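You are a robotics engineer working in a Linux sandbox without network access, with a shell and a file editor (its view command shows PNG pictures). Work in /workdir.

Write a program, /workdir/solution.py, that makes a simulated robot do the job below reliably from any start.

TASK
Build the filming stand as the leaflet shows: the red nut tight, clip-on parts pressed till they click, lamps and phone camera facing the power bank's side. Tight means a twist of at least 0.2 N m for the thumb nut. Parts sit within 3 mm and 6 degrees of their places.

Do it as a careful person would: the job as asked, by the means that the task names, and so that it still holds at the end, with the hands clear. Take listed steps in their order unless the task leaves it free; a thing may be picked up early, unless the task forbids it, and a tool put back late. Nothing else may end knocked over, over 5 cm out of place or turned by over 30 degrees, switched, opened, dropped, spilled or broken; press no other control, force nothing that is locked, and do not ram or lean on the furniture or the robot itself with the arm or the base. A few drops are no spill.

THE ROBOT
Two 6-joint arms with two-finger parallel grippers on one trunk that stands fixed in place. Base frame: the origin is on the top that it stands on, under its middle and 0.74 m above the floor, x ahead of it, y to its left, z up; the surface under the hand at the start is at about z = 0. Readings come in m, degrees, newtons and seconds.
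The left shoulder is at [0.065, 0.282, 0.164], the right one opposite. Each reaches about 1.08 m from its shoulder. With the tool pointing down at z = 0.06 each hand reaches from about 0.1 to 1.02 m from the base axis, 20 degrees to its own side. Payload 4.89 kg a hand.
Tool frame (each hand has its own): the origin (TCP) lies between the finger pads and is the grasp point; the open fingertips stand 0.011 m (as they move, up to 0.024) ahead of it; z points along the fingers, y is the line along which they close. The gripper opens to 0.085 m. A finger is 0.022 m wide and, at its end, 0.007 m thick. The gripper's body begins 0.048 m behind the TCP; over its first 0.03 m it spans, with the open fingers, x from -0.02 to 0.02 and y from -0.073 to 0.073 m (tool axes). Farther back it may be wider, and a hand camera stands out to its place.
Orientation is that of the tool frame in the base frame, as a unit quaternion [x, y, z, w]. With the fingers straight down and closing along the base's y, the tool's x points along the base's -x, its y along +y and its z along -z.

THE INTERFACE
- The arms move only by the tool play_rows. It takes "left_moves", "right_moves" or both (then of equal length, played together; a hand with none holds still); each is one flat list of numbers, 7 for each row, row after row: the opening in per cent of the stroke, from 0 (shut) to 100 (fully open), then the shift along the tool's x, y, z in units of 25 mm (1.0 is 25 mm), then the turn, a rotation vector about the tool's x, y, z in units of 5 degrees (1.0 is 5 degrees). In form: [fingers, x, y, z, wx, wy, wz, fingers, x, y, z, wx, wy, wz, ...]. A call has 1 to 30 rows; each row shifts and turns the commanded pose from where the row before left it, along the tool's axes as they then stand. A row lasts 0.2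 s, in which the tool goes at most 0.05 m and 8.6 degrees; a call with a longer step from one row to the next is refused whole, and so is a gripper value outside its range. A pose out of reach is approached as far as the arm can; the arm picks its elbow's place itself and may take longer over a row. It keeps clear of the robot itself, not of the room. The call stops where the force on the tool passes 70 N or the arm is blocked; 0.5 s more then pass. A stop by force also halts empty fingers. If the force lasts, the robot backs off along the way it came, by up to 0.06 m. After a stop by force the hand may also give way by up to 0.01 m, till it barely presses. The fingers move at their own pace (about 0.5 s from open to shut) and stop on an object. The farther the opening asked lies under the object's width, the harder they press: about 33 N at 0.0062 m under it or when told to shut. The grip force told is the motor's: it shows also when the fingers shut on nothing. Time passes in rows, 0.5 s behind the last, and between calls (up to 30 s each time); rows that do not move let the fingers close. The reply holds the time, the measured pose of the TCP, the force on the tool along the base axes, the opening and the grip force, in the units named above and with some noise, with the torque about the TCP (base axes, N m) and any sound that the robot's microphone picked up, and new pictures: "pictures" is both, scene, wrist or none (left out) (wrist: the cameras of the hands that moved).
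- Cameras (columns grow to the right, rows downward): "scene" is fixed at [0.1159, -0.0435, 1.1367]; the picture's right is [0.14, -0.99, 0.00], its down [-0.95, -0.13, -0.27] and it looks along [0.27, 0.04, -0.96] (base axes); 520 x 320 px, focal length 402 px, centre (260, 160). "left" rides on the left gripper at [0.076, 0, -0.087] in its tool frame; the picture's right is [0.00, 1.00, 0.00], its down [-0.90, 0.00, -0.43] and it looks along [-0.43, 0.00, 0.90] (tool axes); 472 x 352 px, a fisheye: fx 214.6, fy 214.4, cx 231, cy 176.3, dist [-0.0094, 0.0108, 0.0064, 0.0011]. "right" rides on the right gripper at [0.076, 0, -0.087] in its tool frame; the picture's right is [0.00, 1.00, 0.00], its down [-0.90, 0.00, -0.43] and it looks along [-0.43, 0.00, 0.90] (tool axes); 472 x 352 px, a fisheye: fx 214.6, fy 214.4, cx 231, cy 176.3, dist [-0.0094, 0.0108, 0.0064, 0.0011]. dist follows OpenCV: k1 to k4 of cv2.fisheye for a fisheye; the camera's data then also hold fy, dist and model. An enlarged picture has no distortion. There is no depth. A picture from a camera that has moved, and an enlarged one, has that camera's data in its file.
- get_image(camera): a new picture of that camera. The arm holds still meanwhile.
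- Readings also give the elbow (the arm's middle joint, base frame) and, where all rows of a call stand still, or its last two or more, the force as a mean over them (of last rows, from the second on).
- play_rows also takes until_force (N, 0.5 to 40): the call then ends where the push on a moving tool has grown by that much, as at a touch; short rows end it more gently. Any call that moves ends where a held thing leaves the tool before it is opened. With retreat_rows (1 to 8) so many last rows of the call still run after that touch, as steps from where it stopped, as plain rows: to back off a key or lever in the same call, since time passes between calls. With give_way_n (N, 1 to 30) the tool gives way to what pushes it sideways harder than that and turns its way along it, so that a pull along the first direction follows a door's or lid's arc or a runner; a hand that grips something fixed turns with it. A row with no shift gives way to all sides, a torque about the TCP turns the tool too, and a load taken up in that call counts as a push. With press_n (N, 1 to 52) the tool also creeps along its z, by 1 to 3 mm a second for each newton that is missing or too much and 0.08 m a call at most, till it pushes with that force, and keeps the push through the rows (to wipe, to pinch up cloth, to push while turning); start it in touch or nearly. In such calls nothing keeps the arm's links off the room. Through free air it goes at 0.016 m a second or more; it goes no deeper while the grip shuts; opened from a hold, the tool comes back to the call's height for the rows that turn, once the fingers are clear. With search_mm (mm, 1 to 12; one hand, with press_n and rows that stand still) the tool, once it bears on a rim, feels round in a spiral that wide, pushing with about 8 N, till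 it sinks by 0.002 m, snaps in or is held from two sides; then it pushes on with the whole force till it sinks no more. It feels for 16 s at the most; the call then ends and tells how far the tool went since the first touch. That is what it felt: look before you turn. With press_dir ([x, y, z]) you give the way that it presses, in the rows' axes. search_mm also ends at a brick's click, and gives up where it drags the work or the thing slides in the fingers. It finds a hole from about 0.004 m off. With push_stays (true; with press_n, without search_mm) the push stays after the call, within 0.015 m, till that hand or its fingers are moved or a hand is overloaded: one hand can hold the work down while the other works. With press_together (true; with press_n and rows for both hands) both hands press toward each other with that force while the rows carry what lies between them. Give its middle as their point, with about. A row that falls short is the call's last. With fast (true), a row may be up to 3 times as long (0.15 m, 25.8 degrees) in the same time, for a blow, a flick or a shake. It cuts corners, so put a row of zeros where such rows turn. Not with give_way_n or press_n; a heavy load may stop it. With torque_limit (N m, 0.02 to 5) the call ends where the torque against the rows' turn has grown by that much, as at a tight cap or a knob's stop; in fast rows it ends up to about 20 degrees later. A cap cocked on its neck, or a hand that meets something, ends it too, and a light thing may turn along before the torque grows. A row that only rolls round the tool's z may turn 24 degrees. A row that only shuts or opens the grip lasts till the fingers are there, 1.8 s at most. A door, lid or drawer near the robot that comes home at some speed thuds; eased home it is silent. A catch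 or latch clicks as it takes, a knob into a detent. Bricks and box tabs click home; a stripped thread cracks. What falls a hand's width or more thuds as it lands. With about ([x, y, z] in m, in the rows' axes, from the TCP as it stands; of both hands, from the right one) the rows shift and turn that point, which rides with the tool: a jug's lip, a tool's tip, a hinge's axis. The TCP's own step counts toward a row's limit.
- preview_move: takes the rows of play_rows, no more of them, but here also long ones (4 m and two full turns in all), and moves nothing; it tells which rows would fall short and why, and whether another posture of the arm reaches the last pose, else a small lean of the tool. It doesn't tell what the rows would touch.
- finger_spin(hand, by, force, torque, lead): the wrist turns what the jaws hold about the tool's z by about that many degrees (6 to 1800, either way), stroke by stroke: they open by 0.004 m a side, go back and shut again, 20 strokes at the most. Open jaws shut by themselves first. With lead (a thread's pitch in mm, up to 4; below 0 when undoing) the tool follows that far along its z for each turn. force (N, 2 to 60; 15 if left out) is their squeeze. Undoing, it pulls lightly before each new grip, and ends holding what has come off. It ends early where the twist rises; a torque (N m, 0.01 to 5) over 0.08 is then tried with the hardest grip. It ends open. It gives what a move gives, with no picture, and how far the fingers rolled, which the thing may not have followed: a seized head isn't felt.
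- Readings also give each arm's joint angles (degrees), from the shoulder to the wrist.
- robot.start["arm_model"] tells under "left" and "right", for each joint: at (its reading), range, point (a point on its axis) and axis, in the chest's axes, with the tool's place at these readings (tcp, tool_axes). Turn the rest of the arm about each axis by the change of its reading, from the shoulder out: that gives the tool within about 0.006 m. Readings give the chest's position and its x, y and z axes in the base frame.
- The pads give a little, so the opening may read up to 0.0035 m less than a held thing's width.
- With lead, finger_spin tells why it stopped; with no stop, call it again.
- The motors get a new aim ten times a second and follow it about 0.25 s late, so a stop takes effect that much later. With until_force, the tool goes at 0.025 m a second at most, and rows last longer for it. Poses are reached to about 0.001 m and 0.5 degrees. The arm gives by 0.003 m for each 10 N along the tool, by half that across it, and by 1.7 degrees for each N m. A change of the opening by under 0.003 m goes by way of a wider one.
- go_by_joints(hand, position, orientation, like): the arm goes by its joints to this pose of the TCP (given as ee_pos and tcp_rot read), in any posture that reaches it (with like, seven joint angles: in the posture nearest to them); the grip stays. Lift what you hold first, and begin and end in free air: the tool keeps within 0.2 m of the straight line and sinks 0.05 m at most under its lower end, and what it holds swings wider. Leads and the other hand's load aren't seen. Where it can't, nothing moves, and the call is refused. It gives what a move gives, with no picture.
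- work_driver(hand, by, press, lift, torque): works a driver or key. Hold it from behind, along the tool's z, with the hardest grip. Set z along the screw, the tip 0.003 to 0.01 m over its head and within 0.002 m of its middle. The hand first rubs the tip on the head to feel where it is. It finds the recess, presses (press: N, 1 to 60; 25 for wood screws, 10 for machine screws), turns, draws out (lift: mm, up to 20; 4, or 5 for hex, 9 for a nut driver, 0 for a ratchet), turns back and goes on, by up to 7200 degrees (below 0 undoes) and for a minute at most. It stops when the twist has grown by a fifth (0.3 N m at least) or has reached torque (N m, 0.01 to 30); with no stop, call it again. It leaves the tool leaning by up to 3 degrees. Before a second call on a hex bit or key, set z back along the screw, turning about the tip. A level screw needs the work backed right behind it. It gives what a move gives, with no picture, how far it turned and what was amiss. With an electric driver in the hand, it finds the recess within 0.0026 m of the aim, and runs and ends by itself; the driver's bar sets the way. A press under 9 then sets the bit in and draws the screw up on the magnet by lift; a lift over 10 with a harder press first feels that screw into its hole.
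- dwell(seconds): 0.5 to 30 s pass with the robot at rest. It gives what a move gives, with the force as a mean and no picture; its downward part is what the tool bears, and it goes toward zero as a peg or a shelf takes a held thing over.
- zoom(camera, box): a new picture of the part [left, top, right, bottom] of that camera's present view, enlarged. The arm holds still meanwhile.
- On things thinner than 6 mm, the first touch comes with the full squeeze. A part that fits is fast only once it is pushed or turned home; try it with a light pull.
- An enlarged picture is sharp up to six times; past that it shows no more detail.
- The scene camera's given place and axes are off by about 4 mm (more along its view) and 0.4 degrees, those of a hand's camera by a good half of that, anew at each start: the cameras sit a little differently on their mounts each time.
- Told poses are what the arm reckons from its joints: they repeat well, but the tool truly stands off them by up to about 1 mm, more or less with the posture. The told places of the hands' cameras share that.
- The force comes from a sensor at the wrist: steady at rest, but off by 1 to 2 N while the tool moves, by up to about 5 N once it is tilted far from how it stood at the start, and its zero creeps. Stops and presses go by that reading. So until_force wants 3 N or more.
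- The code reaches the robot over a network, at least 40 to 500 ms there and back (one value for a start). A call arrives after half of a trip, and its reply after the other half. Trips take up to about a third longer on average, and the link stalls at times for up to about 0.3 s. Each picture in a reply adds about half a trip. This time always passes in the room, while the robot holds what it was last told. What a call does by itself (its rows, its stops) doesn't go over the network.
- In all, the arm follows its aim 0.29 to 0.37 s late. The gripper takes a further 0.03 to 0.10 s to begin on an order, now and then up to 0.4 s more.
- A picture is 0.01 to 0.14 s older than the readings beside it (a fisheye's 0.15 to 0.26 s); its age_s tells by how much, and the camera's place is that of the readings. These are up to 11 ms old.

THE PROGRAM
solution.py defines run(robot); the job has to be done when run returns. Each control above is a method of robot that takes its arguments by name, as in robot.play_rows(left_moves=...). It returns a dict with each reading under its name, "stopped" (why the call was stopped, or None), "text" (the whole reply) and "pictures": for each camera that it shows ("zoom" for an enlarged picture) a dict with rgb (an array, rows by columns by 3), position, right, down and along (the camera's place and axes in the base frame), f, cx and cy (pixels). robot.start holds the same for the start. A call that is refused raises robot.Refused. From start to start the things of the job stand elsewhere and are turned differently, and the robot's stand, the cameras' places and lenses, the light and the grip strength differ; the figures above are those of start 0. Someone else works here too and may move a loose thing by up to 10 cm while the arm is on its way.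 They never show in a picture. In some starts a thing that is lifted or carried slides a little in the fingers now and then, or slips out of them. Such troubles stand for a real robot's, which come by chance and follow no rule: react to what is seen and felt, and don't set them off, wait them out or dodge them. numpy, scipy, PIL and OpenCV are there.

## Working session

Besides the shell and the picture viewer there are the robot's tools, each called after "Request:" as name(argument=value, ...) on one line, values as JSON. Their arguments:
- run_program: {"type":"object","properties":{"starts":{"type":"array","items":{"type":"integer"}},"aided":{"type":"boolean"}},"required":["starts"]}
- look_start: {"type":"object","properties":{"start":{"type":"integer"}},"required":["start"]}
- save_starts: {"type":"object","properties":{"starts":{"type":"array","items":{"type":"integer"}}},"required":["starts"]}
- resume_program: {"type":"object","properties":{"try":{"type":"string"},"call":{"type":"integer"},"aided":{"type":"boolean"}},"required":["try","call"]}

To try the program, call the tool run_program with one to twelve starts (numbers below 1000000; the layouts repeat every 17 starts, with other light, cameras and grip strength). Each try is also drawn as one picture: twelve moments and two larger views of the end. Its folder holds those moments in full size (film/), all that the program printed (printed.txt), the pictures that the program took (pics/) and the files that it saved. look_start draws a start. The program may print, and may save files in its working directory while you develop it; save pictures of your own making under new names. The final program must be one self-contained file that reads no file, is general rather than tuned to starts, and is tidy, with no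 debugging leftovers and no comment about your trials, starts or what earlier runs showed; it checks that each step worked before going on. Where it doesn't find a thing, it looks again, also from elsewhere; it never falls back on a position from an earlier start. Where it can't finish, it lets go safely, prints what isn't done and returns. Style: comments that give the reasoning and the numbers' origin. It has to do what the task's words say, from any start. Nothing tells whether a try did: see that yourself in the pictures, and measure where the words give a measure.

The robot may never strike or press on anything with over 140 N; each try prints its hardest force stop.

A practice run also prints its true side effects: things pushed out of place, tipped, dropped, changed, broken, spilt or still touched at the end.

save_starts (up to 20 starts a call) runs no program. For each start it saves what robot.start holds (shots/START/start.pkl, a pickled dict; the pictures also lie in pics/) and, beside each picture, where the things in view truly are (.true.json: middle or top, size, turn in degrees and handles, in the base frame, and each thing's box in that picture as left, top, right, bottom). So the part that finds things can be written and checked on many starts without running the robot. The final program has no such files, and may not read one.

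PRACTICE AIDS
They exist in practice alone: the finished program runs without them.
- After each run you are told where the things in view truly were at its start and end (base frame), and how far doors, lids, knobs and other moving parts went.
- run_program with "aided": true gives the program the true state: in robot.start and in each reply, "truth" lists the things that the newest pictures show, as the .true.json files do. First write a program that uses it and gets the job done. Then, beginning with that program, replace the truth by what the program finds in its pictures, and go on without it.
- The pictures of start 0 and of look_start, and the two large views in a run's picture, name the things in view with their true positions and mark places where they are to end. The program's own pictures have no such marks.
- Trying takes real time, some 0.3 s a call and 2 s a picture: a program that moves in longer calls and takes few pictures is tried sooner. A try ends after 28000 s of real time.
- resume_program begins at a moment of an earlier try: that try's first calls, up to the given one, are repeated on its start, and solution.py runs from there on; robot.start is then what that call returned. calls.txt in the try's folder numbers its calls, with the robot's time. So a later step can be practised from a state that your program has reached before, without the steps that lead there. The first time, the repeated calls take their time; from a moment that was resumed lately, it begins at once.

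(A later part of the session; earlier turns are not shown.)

```bash
cd /workdir && cat dev/p6_arm.py dev/p7_eyes.py
```

```text
# ----------------------------------------------------------------------------
# Moving one arm
# ----------------------------------------------------------------------------

class Arm:
    """One arm: its readings, what it holds, and its moves."""

    def __init__(self, robot, hand):
        self.robot, self.hand = robot, hand
        self.linkage = Linkage(robot.start, hand)
        self.order = STROKE    # the commanded opening
        self.load = None       # the Thing in the fingers
        self.hold = None       # its pose in the tool frame
        self.width = 0.0       # the opening at which it was gripped
        self.sounds = []       # all that was heard during this arm's moves
        self.read(robot.start)
        self.aim = self.T      # the commanded pose, as far as it is known

    def read(self, reply):
        self.reply = reply
        self.T = pose(reply[self.hand + "_ee_pos"],
                      Rotation.from_quat(reply[self.hand + "_tcp_rot"]).as_rotvec())
        self.opening = reply[self.hand + "_opening"]
        self.force = np.array(reply[self.hand + "_wrist_force"])
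        self.q = np.delete(reply[self.hand + "_joint angles"], 2) * DEG
        self.twist = np.array(reply[self.hand + "_torque"]) @ -self.T[:3, 2]  # against a turn about the fingers
        self.sounds += str(reply.get("heard", "")).replace(",", " ").split()
        if self.load:
            self.load.T = self.T @ self.hold

    def rows(self, poses):
        """Rows that lead from the commanded pose through these poses."""
        rows, at = [], self.aim
        for T in poses:
            step = inv(at) @ T
            rows.append([100 * self.order / STROKE, *step[:3, 3] / 0.025, *turn_of(step) / (5 * DEG)])
            at = T
        return rows

    def play(self, rows, **options):
        moves = {self.hand + "_moves": [float(v) for row in rows for v in row]}
        self.read(self.robot.play_rows(**moves, **options))
        self.check_load()
        return self.reply

    def check_load(self):
        # Fingers that were told to shut go on shutting once the part is gone.
        gone = "left the" in (self.reply["stopped"] or "")
        if self.load and (gone or self.opening < max(self.width - 0.004, 0.4 * self.width)):
            thing, self.load, self.aim = self.load, None, self.T
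            thing.missing = True
            raise Trouble(f"the {thing.name} slipped out of the fingers")

    def follow(self, poses, step=0.04, settle=2, **options):
        """Go through the poses along straight lines. Still rows at the end let the
        arm, which lags by 0.3 s, come to rest. Returns why it stopped, if it did."""
        path, at = [], self.aim
        for T in poses:
            distance, angle = apart(at, T)
            count = max(1, int(np.ceil(max(distance / step, angle / (8 * DEG)))))
            path += [between(at, T, k / count) for k in range(1, count + 1)]
            at = T
        far = apart(self.aim, at)[0] > 0.02 or len(path) > 5
        path += [at] * settle
        while path:
            # The arm lags, so a call that ends in mid-path would leave a wrong reading.
            stopped = self.play(self.rows(path[:30]), **options)["stopped"]
            self.aim, path = path[:30][-1], path[30:]
            if stopped:
                self.aim = self.T
                return stopped
        if far:
            self.come_to_rest()
            self.aim = self.T
        return None

    def come_to_rest(self):
        """Wait till the arm, which creeps up to its aim for a second or so, stands still."""
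        for _ in range(4):
            before = self.T
            self.play(self.rows([self.aim]))
            if apart(before, self.T)[0] < 0.3 * MM:
                return

    def go(self, poses, step=0.04, settle=2):
        """A move through free air, which has to arrive."""
        stopped = self.follow(poses, step, settle)
        distance, angle = apart(self.T, poses[-1])
        if stopped or distance > 0.008 or angle > 4 * DEG:
            self.aim = self.T
            raise Trouble(f"the {self.hand} arm fell short by {distance / MM:.0f} mm ({stopped})")

    def home_in(self, goal, point, tolerance):
        """Bring a point of the tool frame over its place at the goal. The joints
        stick on steps under 1 mm, so each correction goes by way of a small hop."""
        self.go([goal], step=0.01, settle=1)
        for _ in range(6):
            error = apply(goal, point) - apply(self.T, point)
            if np.hypot(*error[:2]) < tolerance:
                return
            target = moved(self.aim, 0.6 * error)
            self.follow([moved(target, (0.0015, 0.0015, 0.003)), target], settle=2)

    def push(self, depth, force):
        """Sink by up to this depth, till the force grows by so much; the push then
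        eases off. At 5 mm a second, the arm's lag adds no more than 5 N to it."""
        return self.follow([raised(self.aim, -depth)], step=MM, until_force=force)

    def roll(self, angle, step, lead=0.0, **options):
        """Turn about the fingers in steps of this size, advancing by the lead for each turn."""
        angles = np.linspace(0, angle, int(np.ceil(abs(angle) / step)) + 1)[1:]
        poses = [self.aim @ flat(0, 0, lead * a / (2 * np.pi), a) for a in angles]
        stopped = self.play(self.rows(poses + poses[-1:] * 2), **options)["stopped"]
        self.aim = self.T if stopped else poses[-1]
        return stopped

    def feel_in(self):
        """From a touch on the rim, let the robot feel round for the hole."""
        self.play(self.rows([self.aim] * 2), press_n=8, search_mm=4, press_dir=[float(v) for v in -self.T[2, :3]])
        self.aim = self.T

    def set_fingers(self, opening):
        self.order = float(np.clip(opening, 0, STROKE))
        self.play(self.rows([self.aim]))

    def reaches(self, poses):
        """Whether the robot itself sees no hindrance on a path (30 rows at most)."""
        picks = np.unique(np.linspace(0, len(poses) - 1, 30).round().astype(int))
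        moves = [float(v) for row in self.rows([poses[k] for k in picks]) for v in row]
        return "fall short" not in self.robot.preview_move(**{self.hand + "_moves": moves})["text"]


# ----------------------------------------------------------------------------
# Keeping clear: of the things, the table, the post and the other arm
# ----------------------------------------------------------------------------

LINK_GAP = 0.008    # kept round the links, whose outline is known to about 5 mm
TRAVEL_GAP = 0.018  # kept round the gripper and its load in transit, where corners are cut
ARM_GAP = 0.015     # kept between the arms
# How many balls stand for each link: base, shoulder, upper arm, elbow, forearm, three of the wrist
BALLS = (4, 4, 12, 4, 13, 6, 5, 5)
LINK_OF_BALL = np.repeat(np.arange(len(BALLS)), BALLS)
SHARE_OF_BALL = np.concatenate([np.linspace(0, 1, n) for n in BALLS])[:, None]


def ball_gap(a, b):
    """The least gap between two sets of balls (rows of x, y, z, radius)."""
    return (cdist(a[:, :3], b[:, :3]) - a[:, 3:] - b[:, 3]).min()


class Posture:
    """An arm with its tool at a pose: balls along the links, and points on the
    gripper and on its load. q is None where the pose is out of reach."""

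    def __init__(self, arm, T, opening, load=None, hold=None, q=None):
        self.T = T
        self.q = arm.linkage.joints(T) if q is None else q
        if self.q is None:
            return
        _, ends, radii = arm.linkage.forward(self.q)
        ends = ends[LINK_OF_BALL]
        self.links = np.column_stack([ends[:, 0] + SHARE_OF_BALL * (ends[:, 1] - ends[:, 0]), radii[LINK_OF_BALL]])
        self.hand = apply(T, gripper(round(opening / MM))[1])
        self.cargo = apply(T @ hold, load.skin) if load else np.zeros((0, 3))
        points = np.vstack([self.hand[::7], self.cargo[::7]])
        self.tool = np.column_stack([points, np.full(len(points), 0.006)])
        self.balls = np.vstack([self.links, self.tool])


def shape_gap(shape, T, points, radii=0.0, within=0.05):
    """The least gap between a shape and points or balls; no more than 'within' is told."""
    local = apply(inv(T), points)
    radii = np.broadcast_to(radii, len(points))
    near = (np.abs(local - shape.centre) - (shape.high - shape.centre)).max(1) - radii < within
    return min(within, (shape.distance(local[near]) - radii[near]).min()) if near.any() else within


class Room:
    """Both arms and all things, and ways for an arm to go between them."""

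    def __init__(self, robot):
        self.robot = robot
        self.arms = {hand: Arm(robot, hand) for hand in HANDS}
        self.things = {name: Thing(name) for name in NAMES}
        # The shoulders hang low enough to sweep the column over, so they swing no
        # farther out than they stood until it has been looked for.
        self.least_swing = {arm: arm.q[0] - 2 * DEG for arm in self.arms.values()}

    def other(self, arm):
        return self.arms["left" if arm.hand == "right" else "right"]

    def around(self, *skip):
        """(shape, pose) of each thing whose place is known, but for these."""
        return [(t.shape, t.T) for t in self.things.values() if not t.missing and t not in skip]

    def standing(self, *skip):
        return self.around(*skip, *(arm.load for arm in self.arms.values()))

    def shift(self, thing, T):
        """Note a thing's new pose; what is mounted on it goes with it."""
        for other in self.things.values():
            if other.host is thing:
                self.shift(other, T @ inv(thing.T) @ other.T)
        thing.T, thing.missing = T, False

    def posture(self, arm, T=None):
        """The arm as it stands, or with its tool at T."""
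        opening = arm.width if arm.load else max(arm.opening, arm.order)
        if T is None:
            return Posture(arm, arm.T, opening, arm.load, arm.hold, arm.q)
        return Posture(arm, T, opening, arm.load, arm.hold)

    def gap(self, arm, posture, things, cargo=True):
        """The gap round the gripper (and its load, if that counts); negative where
        it or a link would touch anything but the other arm's moving links."""
        if posture.q is None or posture.q[0] < self.least_swing.get(arm, -np.pi):
            return -1.0
        links = posture.links
        moving, wrist = links[LINK_OF_BALL > 0], links[LINK_OF_BALL > 4]
        base = self.other(arm).linkage.base
        other_base = np.array([[base[0], base[1], z, 0.066] for z in (0, 0.06, 0.12, 0.18)])
        fixed = np.vstack([links[LINK_OF_BALL < 3], other_base])
        # The wall stands behind the leaflet, and other furniture beyond the table's ends.
        reach = posture.balls
        if (min(ball_gap(np.vstack([wrist, posture.tool]), fixed), (moving[:, 2] - moving[:, 3]).min()) < LINK_GAP
                or ball_gap(posture.tool, links[LINK_OF_BALL == 4]) < 0
                or (reach[:, 0] + reach[:, 3]).max() > 0.76 or (abs(reach[:, 1]) + reach[:, 3]).max() > 0.78):
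            return -1.0
        points = np.vstack([posture.hand, posture.cargo]) if cargo else posture.hand
        least = min(0.05, points[:, 2].min())
        # The shoulder touches things about 2 cm before its housing seems to.
        radii = moving[:, 3] + 0.022 * (LINK_OF_BALL[LINK_OF_BALL > 0] == 1)
        for shape, T in things + POST:
            to = apply(T, shape.centre)
            if (np.linalg.norm(moving[:, :3] - to, axis=1) - radii).min() < shape.reach + LINK_GAP:
                need = LINK_GAP if shape.high[2] + T[2, 3] > 0.085 else 0.0
                left = shape_gap(shape, T, moving[:, :3], radii, LINK_GAP)
                # An arm that stands closer than that already may still move away.
                if left < need and left < shape_gap(shape, T, self.posture(arm).links[LINK_OF_BALL > 0, :3], radii) - MM:
                    return -1.0
            if np.linalg.norm(to - posture.T[:3, 3]) < shape.reach + 0.25:
                least = min(least, shape_gap(shape, T, points, within=least))
                if least <= 0:
                    return -1.0
        return least

    def sweep(self, arm, start, end):
        """Poses from start to end with the joints turning evenly, which keeps them
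        within their ranges and bows the path round the arm's base."""
        a, b = arm.linkage.joints(start), arm.linkage.joints(end)
        if a is None or b is None:
            return None
        count = int(max(apart(start, end)[0] / 0.03, np.abs(b - a).max() / (7 * DEG))) + 1
        poses = []
        for s in np.linspace(0, 1, count + 1):
            T = arm.linkage.forward(a + s * (b - a))[0]
            T[2, 3] = (1 - s) * start[2, 3] + s * end[2, 3]
            poses.append(T)
        return poses

    def routes(self, arm, goal):
        """Clear paths to the goal, each with the poses at which it was checked. First come
        those that go up, across and down, the lowest first; then roundabout ones."""
        start, things, dice = arm.T, self.standing(), np.random.default_rng(1)
        ends = [self.posture(arm), self.posture(arm, goal)]
        if self.gap(arm, ends[1], things) < 0.5 * MM:
            return
        # Someone may have moved a loose part, so the way leads over all of them.
        floor = 0.022 + max([0.07] + [self.things[name].shape.high[2] for name in STEPS if not self.things[name].host])
        lows = [p.T[2, 3] + floor - np.vstack([p.hand, p.cargo])[:, 2].min() for p in ends]
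        if apart(start, goal)[0] < 0.04:
            lows = [min(start[2, 3], goal[2, 3])] * 2

        def climb(T, height, slant):
            """Straight up or, by the slant's share, back along the fingers."""
            way = (0, 0, 1 - slant) - slant * T[:3, 2]
            return [moved(T, way * dz / max(way[2], 0.4)) for dz in np.linspace(0, max(height - T[2, 3], 0), 6)[1:]]

        def clear(poses, need):
            return all(self.gap(arm, self.posture(arm, T), things) >= need for T in poses)

        def roundabout():
            roll = np.interp(dice.random(), (0, 1), (ends[0].q[5], ends[1].q[5]))
            via = self.pose_by_base(arm, *dice.uniform((0, 0.25, 0.25), (70 * DEG, 0.55, 0.5)), roll)
            return np.add(lows, dice.exponential(0.05, 2)), dice.integers(0, 3, 2) / 2, [via]

        plain = [((height, height), (0, 0), []) for height in np.arange(max(lows), 0.56, 0.03)]
        for heights, slants, vias in plain + [roundabout() for _ in range(60)]:
            up, down = climb(start, heights[0], slants[0]), climb(goal, heights[1], slants[1])[::-1] + [goal]
            stops = up[-1:] + vias + down[:1]
            legs = [self.sweep(arm, a, b) for a, b in zip(stops, stops[1:])]
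            if None in legs:
                continue
            across = sum(legs, [])
            if clear(up[-1:] + down[:1] + across[::2], TRAVEL_GAP) and clear(up + down, 0.5 * MM):
                # A repeated pose is a still row, which keeps the corner from being cut.
                yield up[-1:] * 2 + across[1:] + down[:1] + [goal], up + across + down

    @staticmethod
    def pose_by_base(arm, swing, out, height, roll):
        """The tool pointing down, with the arm swung inwards and its wrist rolled so far."""
        link = arm.linkage
        local = apply(flat(0, 0, 0, swing), (out, link.offset, 0)) * link.mirror
        return tool_down((*(link.base + local)[:2], height), (swing - roll) * link.mirror[1])

    def parks(self, arm, balls):
        """Poses at which the arm is out of the way of these balls, the roomiest first."""
        roll, things, found = np.clip(arm.q[5], -160 * DEG, 160 * DEG), self.standing(), []
        for height, out, swing in itertools.product((0.45, 0.65), (0.4, 0.26), (-20, 0, -45, 20, 45, 70)):
            posture = self.posture(arm, self.pose_by_base(arm, swing * DEG, out, height, roll))
            if self.gap(arm, posture, things) > TRAVEL_GAP:
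                found.append((min(ball_gap(posture.balls, balls), 0.07), posture.T))
        return [T for gap, T in sorted(found, key=lambda pair: -pair[0]) if gap > ARM_GAP + 0.01]

    def has_room(self, arm, postures):
        """Whether the other arm could stand clear of these postures."""
        other, balls = self.other(arm), np.vstack([p.balls for p in postures])
        return ball_gap(self.posture(other).balls, balls) > ARM_GAP + 0.01 or bool(self.parks(other, balls))

    def make_way(self, arm, poses, need=ARM_GAP):
        """Park the other arm if it is in the way of the tool at these poses; False if it can't be."""
        other, postures = self.other(arm), [self.posture(arm, T) for T in poses]
        here = self.posture(arm).balls
        balls = np.vstack([p.balls for p in postures if p.q is not None])
        if ball_gap(self.posture(other).balls, balls) > need:
            return True
        for park in self.parks(other, np.vstack([balls, here]))[:3]:
            for path, checked in itertools.islice(self.routes(other, park), 3):
                if all(ball_gap(self.posture(other, T).balls, here) > ARM_GAP for T in checked) and other.reaches(path):
                    other.go(path)
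                    return True
        return False

    def travel(self, arm, goal, then=()):
        """Take the tool to the goal. 'then' holds the poses that come after it,
        for which the other arm has to make way as well."""
        other, then = self.other(arm), list(then)
        for retreat in (False, True):
            # Where the arms block each other, this one first draws back to its own side.
            if retreat and not self.park(arm):
                break
            for k, (path, checked) in zip(range(24), self.routes(arm, goal)):
                poses = checked[::2] + [goal] + then
                if k in (0, 6):
                    free = self.make_way(arm, poses)
                else:
                    balls = self.posture(other).balls
                    free = all(p.q is None or ball_gap(p.balls, balls) > ARM_GAP for p in (self.posture(arm, T) for T in poses))
                if free and arm.reaches(path + then):
                    arm.go(path, step=0.035 if arm.load else 0.045)
                    return
        raise NoWay(f"the {arm.hand} arm finds no clear way to {np.round(goal[:3, 3], 2)}")

    def park(self, arm):
        """Take the arm up to its own side, past the other one; False if there is no way."""
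        balls = self.posture(self.other(arm)).balls
        for park in self.parks(arm, balls)[:3]:
            for path, checked in self.routes(arm, park):
                if all(ball_gap(self.posture(arm, T).balls, balls) > ARM_GAP for T in checked) and arm.reaches(path):
                    arm.go(path, step=0.035)
                    return True
        return False


# ----------------------------------------------------------------------------
# Taking pictures
# ----------------------------------------------------------------------------

class Eyes:
    """The two hand cameras. mounts holds each one's true pose in its told frame."""

    def __init__(self, room):
        self.room, self.robot = room, room.robot
        self.lenses = self.robot.start["pictures"]
        self.mounts = {hand: np.eye(4) for hand in HANDS}
        self.in_tool = {hand: inv(arm.T) @ camera_pose(self.lenses[hand]) for hand, arm in room.arms.items()}

    def screens(self):
        """The robot's own parts, as shapes that may hide something."""
        screens = list(POST)
        for arm in self.room.arms.values():
            screens.append((gripper(round(min(arm.opening, STROKE) / MM))[0], arm.T))
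            screens.append((Shape([disc(0, 0, 76, 0, 25, "dark")]), flat(*arm.linkage.base[:2])))
            _, ends, radii = arm.linkage.forward(arm.q)
            for (a, b), radius in zip(ends, radii / MM + 4):
                z = unit(b - a)
                turn = unit(np.cross((0, 0, 1), z) + (1e-9, 0, 0)) * np.arccos(np.clip(z[2], -1, 1))
                length = np.linalg.norm(b - a) / MM
                # The last link ends at the gripper; its end must not swallow the hand's camera.
                beyond = 0 if np.linalg.norm(b - arm.T[:3, 3]) < 0.16 else radius
                screens.append((Shape([disc(0, 0, radius, -0.5 * radius, length + beyond, "dark")]), pose(a, turn)))
        return screens

    def take(self, camera, window):
        picture = self.robot.zoom(camera=camera, box=[int(round(v)) for v in window])["pictures"]["zoom"]
        # The told places of tool and camera drift apart by up to 1 mm with the posture.
        # What counts is where things are from the tool, so the camera's is taken from that.
        tool = apply(camera_pose(picture), inv(self.in_tool[camera])[:3, 3])
        picture["position"] = picture["position"] + self.room.arms[camera].T[:3, 3] - tool
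        return View(picture, camera, self.mounts, self.screens())

    def raw_pixels(self, camera, points):
        """Where points lie in a camera's whole picture; the fisheyes are
        equidistant to within 1 per cent, which is enough to frame a part."""
        lens = self.lenses[camera]
        local = apply(inv(self.room.arms[camera].T @ self.in_tool[camera]), points)
        angle = np.arctan2(np.hypot(local[:, :1], local[:, 1:2]), local[:, 2:])
        return unit(local[:, :2]) * angle * lens["f"] + (lens["cx"], lens["cy"])

    def close_up(self, camera, points, border=6):
        """An enlarged picture that frames the points."""
        size = np.array(self.lenses[camera]["rgb"].shape[1::-1])
        pixels = self.raw_pixels(camera, np.asarray(points))
        low, high = np.clip(pixels.min(0) - border, 0, size), np.clip(pixels.max(0) + border, 0, size)
        # Past six times there is no more detail; past 50 degrees a flat picture is too stretched.
        half = np.clip((high - low) / 2, size.min() / 10, 130)
        middle = np.clip((low + high) / 2, half, size - half)
        return self.take(camera, [*(middle - half), *(middle + half)])

    def calibrate(self, hand, views, thing):
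        """Find the camera's true place on the hand from pictures of one thing, taken
        with the hand turned different ways: only the true place makes them agree."""
        views = [v for v in views if v.inside(v.project(apply(thing.T, thing.skin))).mean() > 0.9]
        for span in (0.012, 0.004, 0.001):
            free = freedoms(thing.T, x=span, y=span, rz=2 * span, z=span, rx=0.01, ry=0.01)
            fits = [Fit(thing.shape, thing.T, [view], free, self.room.standing(thing), 4) for view in views]
            traces = [t for fit in fits if fit.score > 0.85 * np.median([f.score for f in fits]) for t in fit.traces]

            def misfit(x):
                # The mounts are said to be off by about 2.5 mm and 0.25 degrees.
                parts = [x[:3] / (2.5 * MM), x[3:6] / (0.25 * DEG)]
                for t in traces:
                    pixels = t.view.project(apply(thing.T @ flat(x[6], x[7], 0, x[8]), t.local),
                                            t.view.told @ pose(x[:3], x[3:6]))
                    gap = ((pixels - t.pixels) * t.normal).sum(1) - t.gap
                    parts.append(gap * t.sure * t.weight / (1 + t.gap ** 2) / 3)
                return np.concatenate(parts)

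            x = least_squares(misfit, np.zeros(9), x_scale=MM).x
            self.mounts[hand] = pose(x[:3], x[3:6])
            thing.T = thing.T @ flat(x[6], x[7], 0, x[8])
```

```bash
cd /workdir && cat dev/p8_find.py dev/p9_scout.py dev/q1_plan.py
```

```text
# ----------------------------------------------------------------------------
# Finding a thing whose place is not known
# ----------------------------------------------------------------------------

CELL = 0.0025
TABLE = (0.0, -0.58, 0.72, 0.58)  # the part of the table that is searched: x and y, from and to


def tint_maps(tint, views, others, area, levels):
    """Maps of the area at these heights: the share of the views that see the
    tint there. Only where a thing of that tint really is do all views agree."""
    size = tuple(int((area[k + 2] - area[k]) / CELL) for k in (0, 1))
    sums = np.zeros((len(levels), size[1], size[0], 2), np.float32)
    for view in views:
        valid = view.open_table(others)
        layers = cv2.GaussianBlur(np.dstack([view.tints[tint] / np.float32(255) * valid, valid]),
                                  (0, 0), 0.4 * CELL * view.f / view.eye[2])
        lens = np.array([[view.f, 0, view.centre[0]], [0, view.f, view.centre[1]], [0, 0, 1]])
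        for total, z in zip(sums, levels):
            plane = np.array([[CELL, 0, area[0]], [0, CELL, area[1]], [0, 0, z], [0, 0, 1]])
            total += cv2.warpPerspective(layers, lens @ inv(view.T)[:3] @ plane, size,
                                         flags=cv2.INTER_LINEAR | cv2.WARP_INVERSE_MAP)
    return (sums[..., 0] / (sums[..., 1] + 0.25)) ** 2


def sightings(shape, rest, views, others, area, yaws, count):
    """The poses (rest, turned by one of the yaws and shifted) at which the shape
    is best filled by its main tint while a band round it is free of it."""
    tint = shape.tints[0]
    body = Shape([s for s in shape.solids if s["tint"] == tint])
    heights = apply(rest, body.skin(0.02))[:, 2]
    levels = np.linspace(heights.min() + 0.003, heights.max() - 0.002, 2 + int(np.ptp(heights) / 0.018))
    maps = tint_maps(tint, views, others, area, levels)
    middle = apply(rest, body.centre) * (1, 1, 0)
    half = int((body.reach + 0.016) / CELL)
    across = np.stack(np.meshgrid(*[np.arange(-half, half + 1) * CELL] * 2), -1).reshape(-1, 2)
    local = apply(inv(rest), np.vstack([np.column_stack([across + middle[:2], np.full(len(across), z)]) for z in levels]))
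    depth = body.distance(local)
    # The mark of bare metal spreads beyond it; of print, only the paper round it counts.
    gap = 0.008 if tint == "metal" else 0.004
    inside, band = depth < 0.5 * CELL, (depth > gap) & (depth < gap + 0.008)
    if tint == "ink":
        band &= abs(local[:, 2]) < 0.003
    kernels = (inside / inside.sum() - band / band.sum()).astype(np.float32).reshape(len(levels), 2 * half + 1, -1)
    best, turned = np.zeros(maps.shape[1:]), np.zeros(maps.shape[1:])
    # The step moves the shape's far end by 6 mm.
    for yaw in np.arange(*yaws, 0.006 / body.reach):
        spin = cv2.getRotationMatrix2D((half, half), -yaw / DEG, 1)
        score = sum(cv2.filter2D(m, -1, cv2.warpAffine(k, spin, k.shape), borderType=cv2.BORDER_CONSTANT)
                    for m, k in zip(maps, kernels))
        turned[score > best] = yaw
        best = np.maximum(best, score)
    found = []
    while len(found) < count and best.max() > max([0.05] + [0.5 * s for s, _ in found]):
        row, column = np.unravel_index(best.argmax(), best.shape)
        place = flat(area[0] + column * CELL, area[1] + row * CELL, 0, turned[row, column])
        found.append((best[row, column], place @ pose(-middle) @ rest))
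        cv2.circle(best, (int(column), int(row)), 8, 0, -1)
    return found


def likeness(shape, T, views, others=()):
    """0 to 1: how well the pictures show each of the shape's tints where it should be."""
    skin, shares = shape.skin(0.004), {}
    points = apply(T, skin)
    for view in views:
        pixels = view.project(points)
        seen = view.inside(pixels)
        seen[seen] = ~view.blocked(points[seen], others)
        if seen.any():
            eye = apply(inv(T), view.eye)
            depth, solid = shape.first_hit(eye, skin[seen], 0.0)
            # Points near the outline are left out: a ray must pass through 1.5 mm of the thing.
            solid_enough = np.isfinite(depth) & np.isfinite(shape.first_hit(eye, skin[seen], 0.7 * MM)[0])
            for tint in set(shape.tints[solid[solid_enough]]):
                at = pixels[seen][solid_enough & (shape.tints[solid] == tint)]
                shares.setdefault(tint, []).extend(sample(view.tints[tint], at) / 255)
    weights = [min(len(values), 20) for values in shares.values()]
    return np.average([np.mean(values) for values in shares.values()], weights=weights) if shares else 0.0


def settle(thing, T, views, others, span):
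    """The fit of a thing that stands or lies near the pose T."""
    shape = thing.shape
    axes = flat(*apply(T, shape.centre), yaw_of(T))
    spans = dict(x=span, y=span)
    if not (shape.round.all() and abs(T[2, 2]) > 0.9):
        spans["rz"] = min(span / shape.reach, 15 * DEG)
    if thing.kind != "bar":
        return Fit(shape, T, views, freedoms(axes, **spans, z=0.0004), others, searched=len(spans))
    # The bar may lie askew, half on its rest.
    slant = dict(z=0.004, rx=8 * DEG, ry=2 * DEG)
    for first, then in ((spans, slant), (slant, spans), (spans, slant)):
        fit = Fit(shape, T, views, freedoms(axes, **first, **then), others)
        T = fit.T
    return fit


def locate(thing, views, others, area=TABLE):
    """The likeliest pose of the thing in these pictures, and its merit (0 to 1)."""
    shape, tint = thing.shape, thing.shape.tints[0]
    alike = [(s, T) for s, T in others if s.tints[0] in (tint, "ink")]
    yaws, turns = (0, np.pi), (0, np.pi)
    if thing.kind == "leaflet":  # it stands at the back and faces the robot
        area, yaws, turns = (0.45, *area[1:]), (-130 * DEG, -50 * DEG), (0,)
    elif shape.round.all():
        yaws, turns = (0, 1e-6), (0,)
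    elif thing.kind == "column":
        yaws, turns = (0, 1e-6), np.arange(0, 90, 15) * DEG
    rests = RESTS.get(thing.kind, [np.eye(4)])
    best = (0.0, None)
    for score, T in sightings(shape, rests[0], views, alike, area, yaws, 4):
        near = [v for v in views if v.inside(v.project(apply(T, shape.centre)), -shape.reach * v.f / v.eye[2])]
        for turn, rest in itertools.product(turns, rests):
            start = turned(T @ inv(rests[0]) @ rest, turn, shape.centre)
            fit = settle(thing, start, near, others, 0.007)
            merit = fit.score * likeness(shape, fit.T, near, others) * min(1.0, score / 0.3)
            best = max(best, (merit, fit.T), key=lambda pair: pair[0])
    return best


# ----------------------------------------------------------------------------
# Looking for things and measuring them
# ----------------------------------------------------------------------------

FOUND = 0.24  # the merit from which a find counts: true ones get 0.3 to 0.8, look-alikes under 0.2
SHARP = 0.4   # the same for the support of a fit in a close-up
# Large things first, since what they hide and what they explain helps with the small ones
SEARCH_ORDER = ("bar", "block", "bar rest", "left lamp", "right lamp", "cradle", "microphone", "power bank",
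                "nut", "windshield", "phone", "blue filter", "orange filter", "column")
# Six patches that cover the table, each small enough for one undistorted picture
TILES = [np.array([(x + a * 0.18, y + b * 0.2, 0.03) for a in (-1, 0, 1) for b in (-1, 0, 1)])
         for x in (0.19, 0.53) for y in (-0.37, 0, 0.37)]


class Scout:
    """Keeps the room's things where the hand cameras show them."""

    def __init__(self, room):
        self.room, self.eyes = room, Eyes(room)

    @staticmethod
    def lookout(at):
        """A tool pose there whose camera faces the middle of the table."""
        return tool_down(at, 0, np.arctan2(0.38 - at[0], 0.55) - 10 * DEG)

    def overview(self):
        """Pictures of the table: by each hand of its own side, and by both of the whole."""
        room, views = self.room, []
        homes = {arm: self.lookout(room.pose_by_base(arm, arm.q[0], 0.42, 0.44, 0)[:3, 3]) for arm in room.arms.values()}
        for arm, home in homes.items():
            arm.go([raised(arm.T, max(0, 0.40 - arm.T[2, 3])), home])
            room.least_swing[arm] = min(room.least_swing[arm], arm.q[0] - 2 * DEG)
        for arm in homes:
            views += [self.eyes.close_up(arm.hand, tile, 0) for tile in TILES if tile[4, 1] * arm.linkage.base[1] >= 0]
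        for arm, spot in zip(homes, ((0.28, 0.04, 0.42), (0.49, -0.02, 0.44))):
            if self.visit(arm, self.lookout(spot)):
                views += [self.eyes.close_up(arm.hand, tile, 0) for tile in TILES]
                self.visit(arm, homes[arm])
        return views

    def survey(self):
        room, views = self.room, self.overview()
        foot = room.things["foot"]
        for name in ("leaflet", "foot"):
            self.spot(room.things[name], views)
        if self.spot(room.things["column"], views):
            room.least_swing = {}
        if foot.missing:
            self.find(foot)
        for arm in room.arms.values():
            turned_views = []
            for yaw in (0, 100, -100, 180, 50, -50, 140, -140):
                T = tool_down(foot.T[:3, 3] + (0, 0, 0.19), yaw * DEG) @ pose((-0.04, 0, 0))
                if len(turned_views) < 3 and self.visit(arm, T):
                    turned_views.append(self.eyes.close_up(arm.hand, foot.points))
            self.eyes.calibrate(arm.hand, [v for v in views if v.camera == arm.hand] + turned_views, foot)
        for name in SEARCH_ORDER:
            self.spot(room.things[name], views)
        for name in SEARCH_ORDER:
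            if room.things[name].missing and name in STEPS:
                self.find(room.things[name])
        room.least_swing = {}

    def visit(self, arm, T):
        """Go to a place to look from, if there is a clear way."""
        if self.room.gap(arm, self.room.posture(arm, T), self.room.standing()) < TRAVEL_GAP:
            return False
        try:
            self.room.travel(arm, T)
        except NoWay:
            return False
        return True

    def spot(self, thing, views, area=TABLE):
        merit, T = locate(thing, views, self.room.around(thing), area)
        if merit >= FOUND:
            self.room.shift(thing, T)
        return merit >= FOUND

    def circle(self, centre):
        """Pictures of the table within 17 cm of a point, from up to three sides."""
        patch = np.array([(centre[0] + a, centre[1] + b, 0.03) for a in (-0.17, 0, 0.17) for b in (-0.17, 0, 0.17)])
        arms = sorted(self.room.arms.values(), key=lambda arm: (arm.load is not None, -centre[1] * arm.linkage.base[1]))
        views = []
        for side in (0, 120, -120):
            for arm, height, turn in itertools.product(arms, (0.27, 0.34), (0, 40, -40)):
                if self.visit(arm, flat(*centre, 0, (side + turn) * DEG) @ tool_down((-0.055, 0, height), 0, 15 * DEG)):
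                    views.append(self.eyes.close_up(arm.hand, patch, 0))
                    break
        return views

    def find(self, thing):
        """Look for a missing thing: about its last place first, then all over the table."""
        centres = [tile[4, :2] for tile in TILES]
        if thing.T is not None:
            centres.sort(key=lambda centre: np.linalg.norm(centre - thing.centre[:2]))
            centres.insert(0, thing.centre[:2])
        for centre in centres:
            views = self.circle(centre)
            if views and self.spot(thing, views, (*np.maximum(centre - 0.24, TABLE[:2]), *np.minimum(centre + 0.24, TABLE[2:]))):
                return
        raise Lost(f"the {thing.name} is nowhere to be seen")

    def look(self, arm, thing, focus):
        """Close-ups of a thing about a point of it: of a large one a wide and a narrow one."""
        distance = np.linalg.norm(thing.points - focus, axis=1)
        reaches = (0.13, 0.035) if thing.shape.reach > 0.09 else (0.13,)
        return [self.eyes.close_up(arm.hand, thing.points[distance < reach]) for reach in reaches]

    def fit(self, thing, views, axes=None, searched=3, **spans):
        """Fit a thing to pictures, within these spans of its noted pose: along and
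        about the given axes, or else the level ones that lie along the thing."""
        axes = pose(thing.centre, (0, 0, yaw_of(thing.T)) if axes is None else turn_of(axes))
        if thing.shape.round.all() and abs(axes[:3, 2] @ thing.T[:3, 2]) > 0.9:
            searched -= "rz" in list(spans)[:searched]
            spans.pop("rz", None)
        return Fit(thing.shape, thing.T, views, freedoms(axes, **spans), self.room.around(thing), searched)

    def confirm(self, arm, thing, focus=None):
        """Set a standing thing's pose right by a close look; False if it isn't there."""
        spans = dict(x=0.006, y=0.006, rz=min(0.006 / thing.shape.reach, 12 * DEG), z=0.0005)
        if thing.kind == "bar":  # it may lie askew on its rest, and has some play on the column
            spans.update(rz=4 * DEG, z=0.002, rx=3 * DEG, ry=1 * DEG)
        fit = self.fit(thing, self.look(arm, thing, thing.centre if focus is None else focus), **spans)
        if fit.support >= SHARP:
            self.room.shift(thing, fit.T)
        return fit.support >= SHARP

    def look_in_hand(self, arm):
        """Note how the held part sits; False if it can't be made out.

        One picture tells distance badly (1 to 2 mm), so the hold that follows from
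        the grip stays unless the part has slid and another fits clearly better."""
        thing, views = arm.load, self.look(arm, arm.load, arm.load.centre)
        kept = self.fit(thing, views, arm.T, x=0.6 * MM, y=0.4 * MM, z=0.2 * MM, ry=0.2 * DEG)
        free = self.fit(thing, views, arm.T, 4, x=0.008, z=0.008, ry=12 * DEG, y=0.6 * MM, rx=0.5 * DEG, rz=0.5 * DEG)
        best = free if free.score > kept.score + 0.12 else kept
        if best.support >= SHARP:
            arm.hold, thing.T = inv(arm.T) @ best.T, best.T
        return best.support >= SHARP


# ----------------------------------------------------------------------------
# Choosing a hand and a grip
# ----------------------------------------------------------------------------

# For each part, the best first: the direction of the closing line (0: along the part's y),
# the width there and the place (x, y, the fingers' lowest height) of the grip, in mm. The
# heights leave 2 mm or more over the rim, rail or walls that stand round the mounted part.
GRIPS = {
    "power bank": [(0, 44, (0, 0, 9))],
    "column": [(0, 36, (0, 0, 98)), (0, 20, (0, 0, 60))],
    "bar": [(0, 56, (0, 0, 1.5)), (0, 56, (0, 0, 3)), (0, 56, (0, 0, 4.5))],
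    "nut": [(0, 27, (0, 0, 4.5))],
    "microphone": [(0, 16, (0, 0, 42))],
    "cradle": [(0, 20, (0, 0, 14))],
    "lamp": [(90, 54, (0, 0, 38)), (0, 26, (0, 0, 44))],
    "windshield": [(0, 32, (0, 0, 8))],
    "blue filter": [(0, 3, (0, 0, 53))],
    "orange filter": [(0, 3, (0, 0, 53))],
    "phone": [(0, 8, (0, 0, 36))],
}
# In how many turns about its z a part is the same; the round ones are tried every 30 degrees.
TURNS = {"power bank": 2, "column": 4, "nut": 12, "microphone": 12, "cradle": 2, "windshield": 12,
         "blue filter": 2, "orange filter": 2}
STAND_OFF = 0.07  # this far behind the grip, the hand's camera looks straight at the part
LIFT = 0.03       # takes a part out of the block's 18 mm deep slots


def opened(width):
    """The opening for a part of this width: 6 mm a side to spare, many times a close look's
    error; half of that at the bar, which may lie askew with one edge on the table."""
    return width + (0.006 if width > 0.055 else 0.012)


class Grip:
    """A way to hold a part: G is the tool's pose in the part's frame."""

    def __init__(self, heading, width, place, tilt, cost):
        self.width, self.tilt, self.cost = width * MM, tilt, cost
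        # The grip's place is 8 mm up the pads; tilted, their 11 mm wide corner hangs lowest.
        middle = (np.array(place) + (0, 0, 8 * np.cos(tilt) + 11 * abs(np.sin(tilt)))) * MM
        self.G = tool_down(middle, heading * DEG, tilt) @ pose((0, 0, 8 * MM - fingertip(self.width)))


@functools.cache
def grips(kind):
    """All grips at which nothing but the pads touches the part, the plainest first."""
    flips = (0,) if kind in TURNS else (0, 180)
    tried = [Grip(heading + flip, width, place, tilt * DEG, rank + abs(tilt) / 15)
             for rank, (heading, width, place) in enumerate(GRIPS[kind])
             for flip in flips for tilt in range(-90, 91, 15)]
    free = [g for g in tried if shape_gap(SHAPES[kind], inv(g.G), gripper(round(g.width / MM) + 3)[1]) > MM]
    return sorted(free, key=lambda g: g.cost)


def likenesses(thing, T):
    """The poses in which a thing looks and fits as it does at T."""
    count = TURNS.get(thing.kind, 1)
    return [T @ flat(0, 0, 0, 2 * np.pi * k / count) for k in range(count)]


def backed(T, by):
    return T @ pose((0, 0, -by))


def access(room, arm, thing, T, G, width, lift):
    """The least gap round the hand when it comes to the thing at T (or leaves it) along
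    the fingers, and when it lifts it (or lowers it) by so much. G is the tool's pose on it."""
    at, others = T @ G, room.standing(thing)
    least = 0.01
    stages = [(backed(at, d), opened(width), others + [(thing.shape, T)]) for d in (0, STAND_OFF, 0.015, 0.04)]
    stages += [(raised(at, h), width, others) for h in (0, lift, lift / 2)]
    for tool, opening, things in stages:
        least = min(least, room.gap(arm, Posture(arm, tool, opening), things))
        if least < 0.8 * MM:
            return -1.0
    # From there the part has to get away, straight up or back along the fingers.
    ways = [[move(raised(at, lift), d) for d in (0.03, 0.06)] for move in (raised, backed)]
    free = any(all(room.gap(arm, Posture(arm, tool, width, thing, inv(G)), others) > 0.002 for tool in way) for way in ways)
    return least if free else -1.0


def berths(room, arm, thing, T, G, width, lift):
    """Those of the poses like T at which the hand has access to the thing, as (effort, pose, joints).
    Room round the fingers counts most, then a posture well within the joints' ranges."""
    found = []
    for S in likenesses(thing, T):
        gap = access(room, arm, thing, S, G, width, lift)
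        if gap > 0:
            q = arm.linkage.joints(S @ G)
            found.append((abs(q[5]) / 2 + 1.5 * abs(q[0]) - gap / MM, S, q))
    return found


def roomy(room, arm, tool, width):
    """Whether the other arm can keep clear of a grip with the tool at this pose."""
    return room.has_room(arm, [Posture(arm, backed(tool, d), opened(width)) for d in (0, STAND_OFF)])


def plans(room, thing, source, goal, lift, most=np.inf):
    """Ways to take a thing from one pose to another in one grip that costs no more than
    the most, the best first: (arm, grip, its pose at the source, at the goal)."""
    for _, group in itertools.groupby([g for g in grips(thing.kind) if g.cost <= most], key=lambda g: g.cost):
        found = []
        for grip, arm in itertools.product(group, room.arms.values()):
            starts = berths(room, arm, thing, source, grip.G, grip.width, LIFT)
            ends = berths(room, arm, thing, goal, grip.G, grip.width, lift) if starts else []
            found += [(a + b + np.abs(qa - qb).max(), arm, grip, A, B)
                      for (a, A, qa), (b, B, qb) in itertools.product(starts, ends)]
        for _, arm, grip, A, B in sorted(found, key=lambda plan: plan[0])[:12]:
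            if roomy(room, arm, A @ grip.G, grip.width) and roomy(room, arm, B @ grip.G, grip.width):
                yield arm, grip, A, B


def free_spots(room, thing, keep_clear):
    """Upright poses on the open table for a thing, the roomiest first. keep_clear
    holds points that will be taken later."""
    points = np.vstack([keep_clear] + [t.points for t in room.things.values() if not t.missing and t is not thing])
    points = points[::3] * (1, 1, 0) + (0, 0, 0.002)
    found = []
    for x, y in itertools.product(np.arange(0.24, 0.57, 0.04), np.arange(-0.44, 0.45, 0.04)):
        for yaw in np.arange(0, 360 / TURNS.get(thing.kind, 1), 45):
            T = flat(x, y, 0, yaw * DEG)
            found.append((shape_gap(thing.shape, T, points, within=0.09) - 0.03 * np.hypot(x - 0.42, y), T))
    return [T for merit, T in sorted(found, key=lambda pair: -pair[0]) if merit > 0.01]
```

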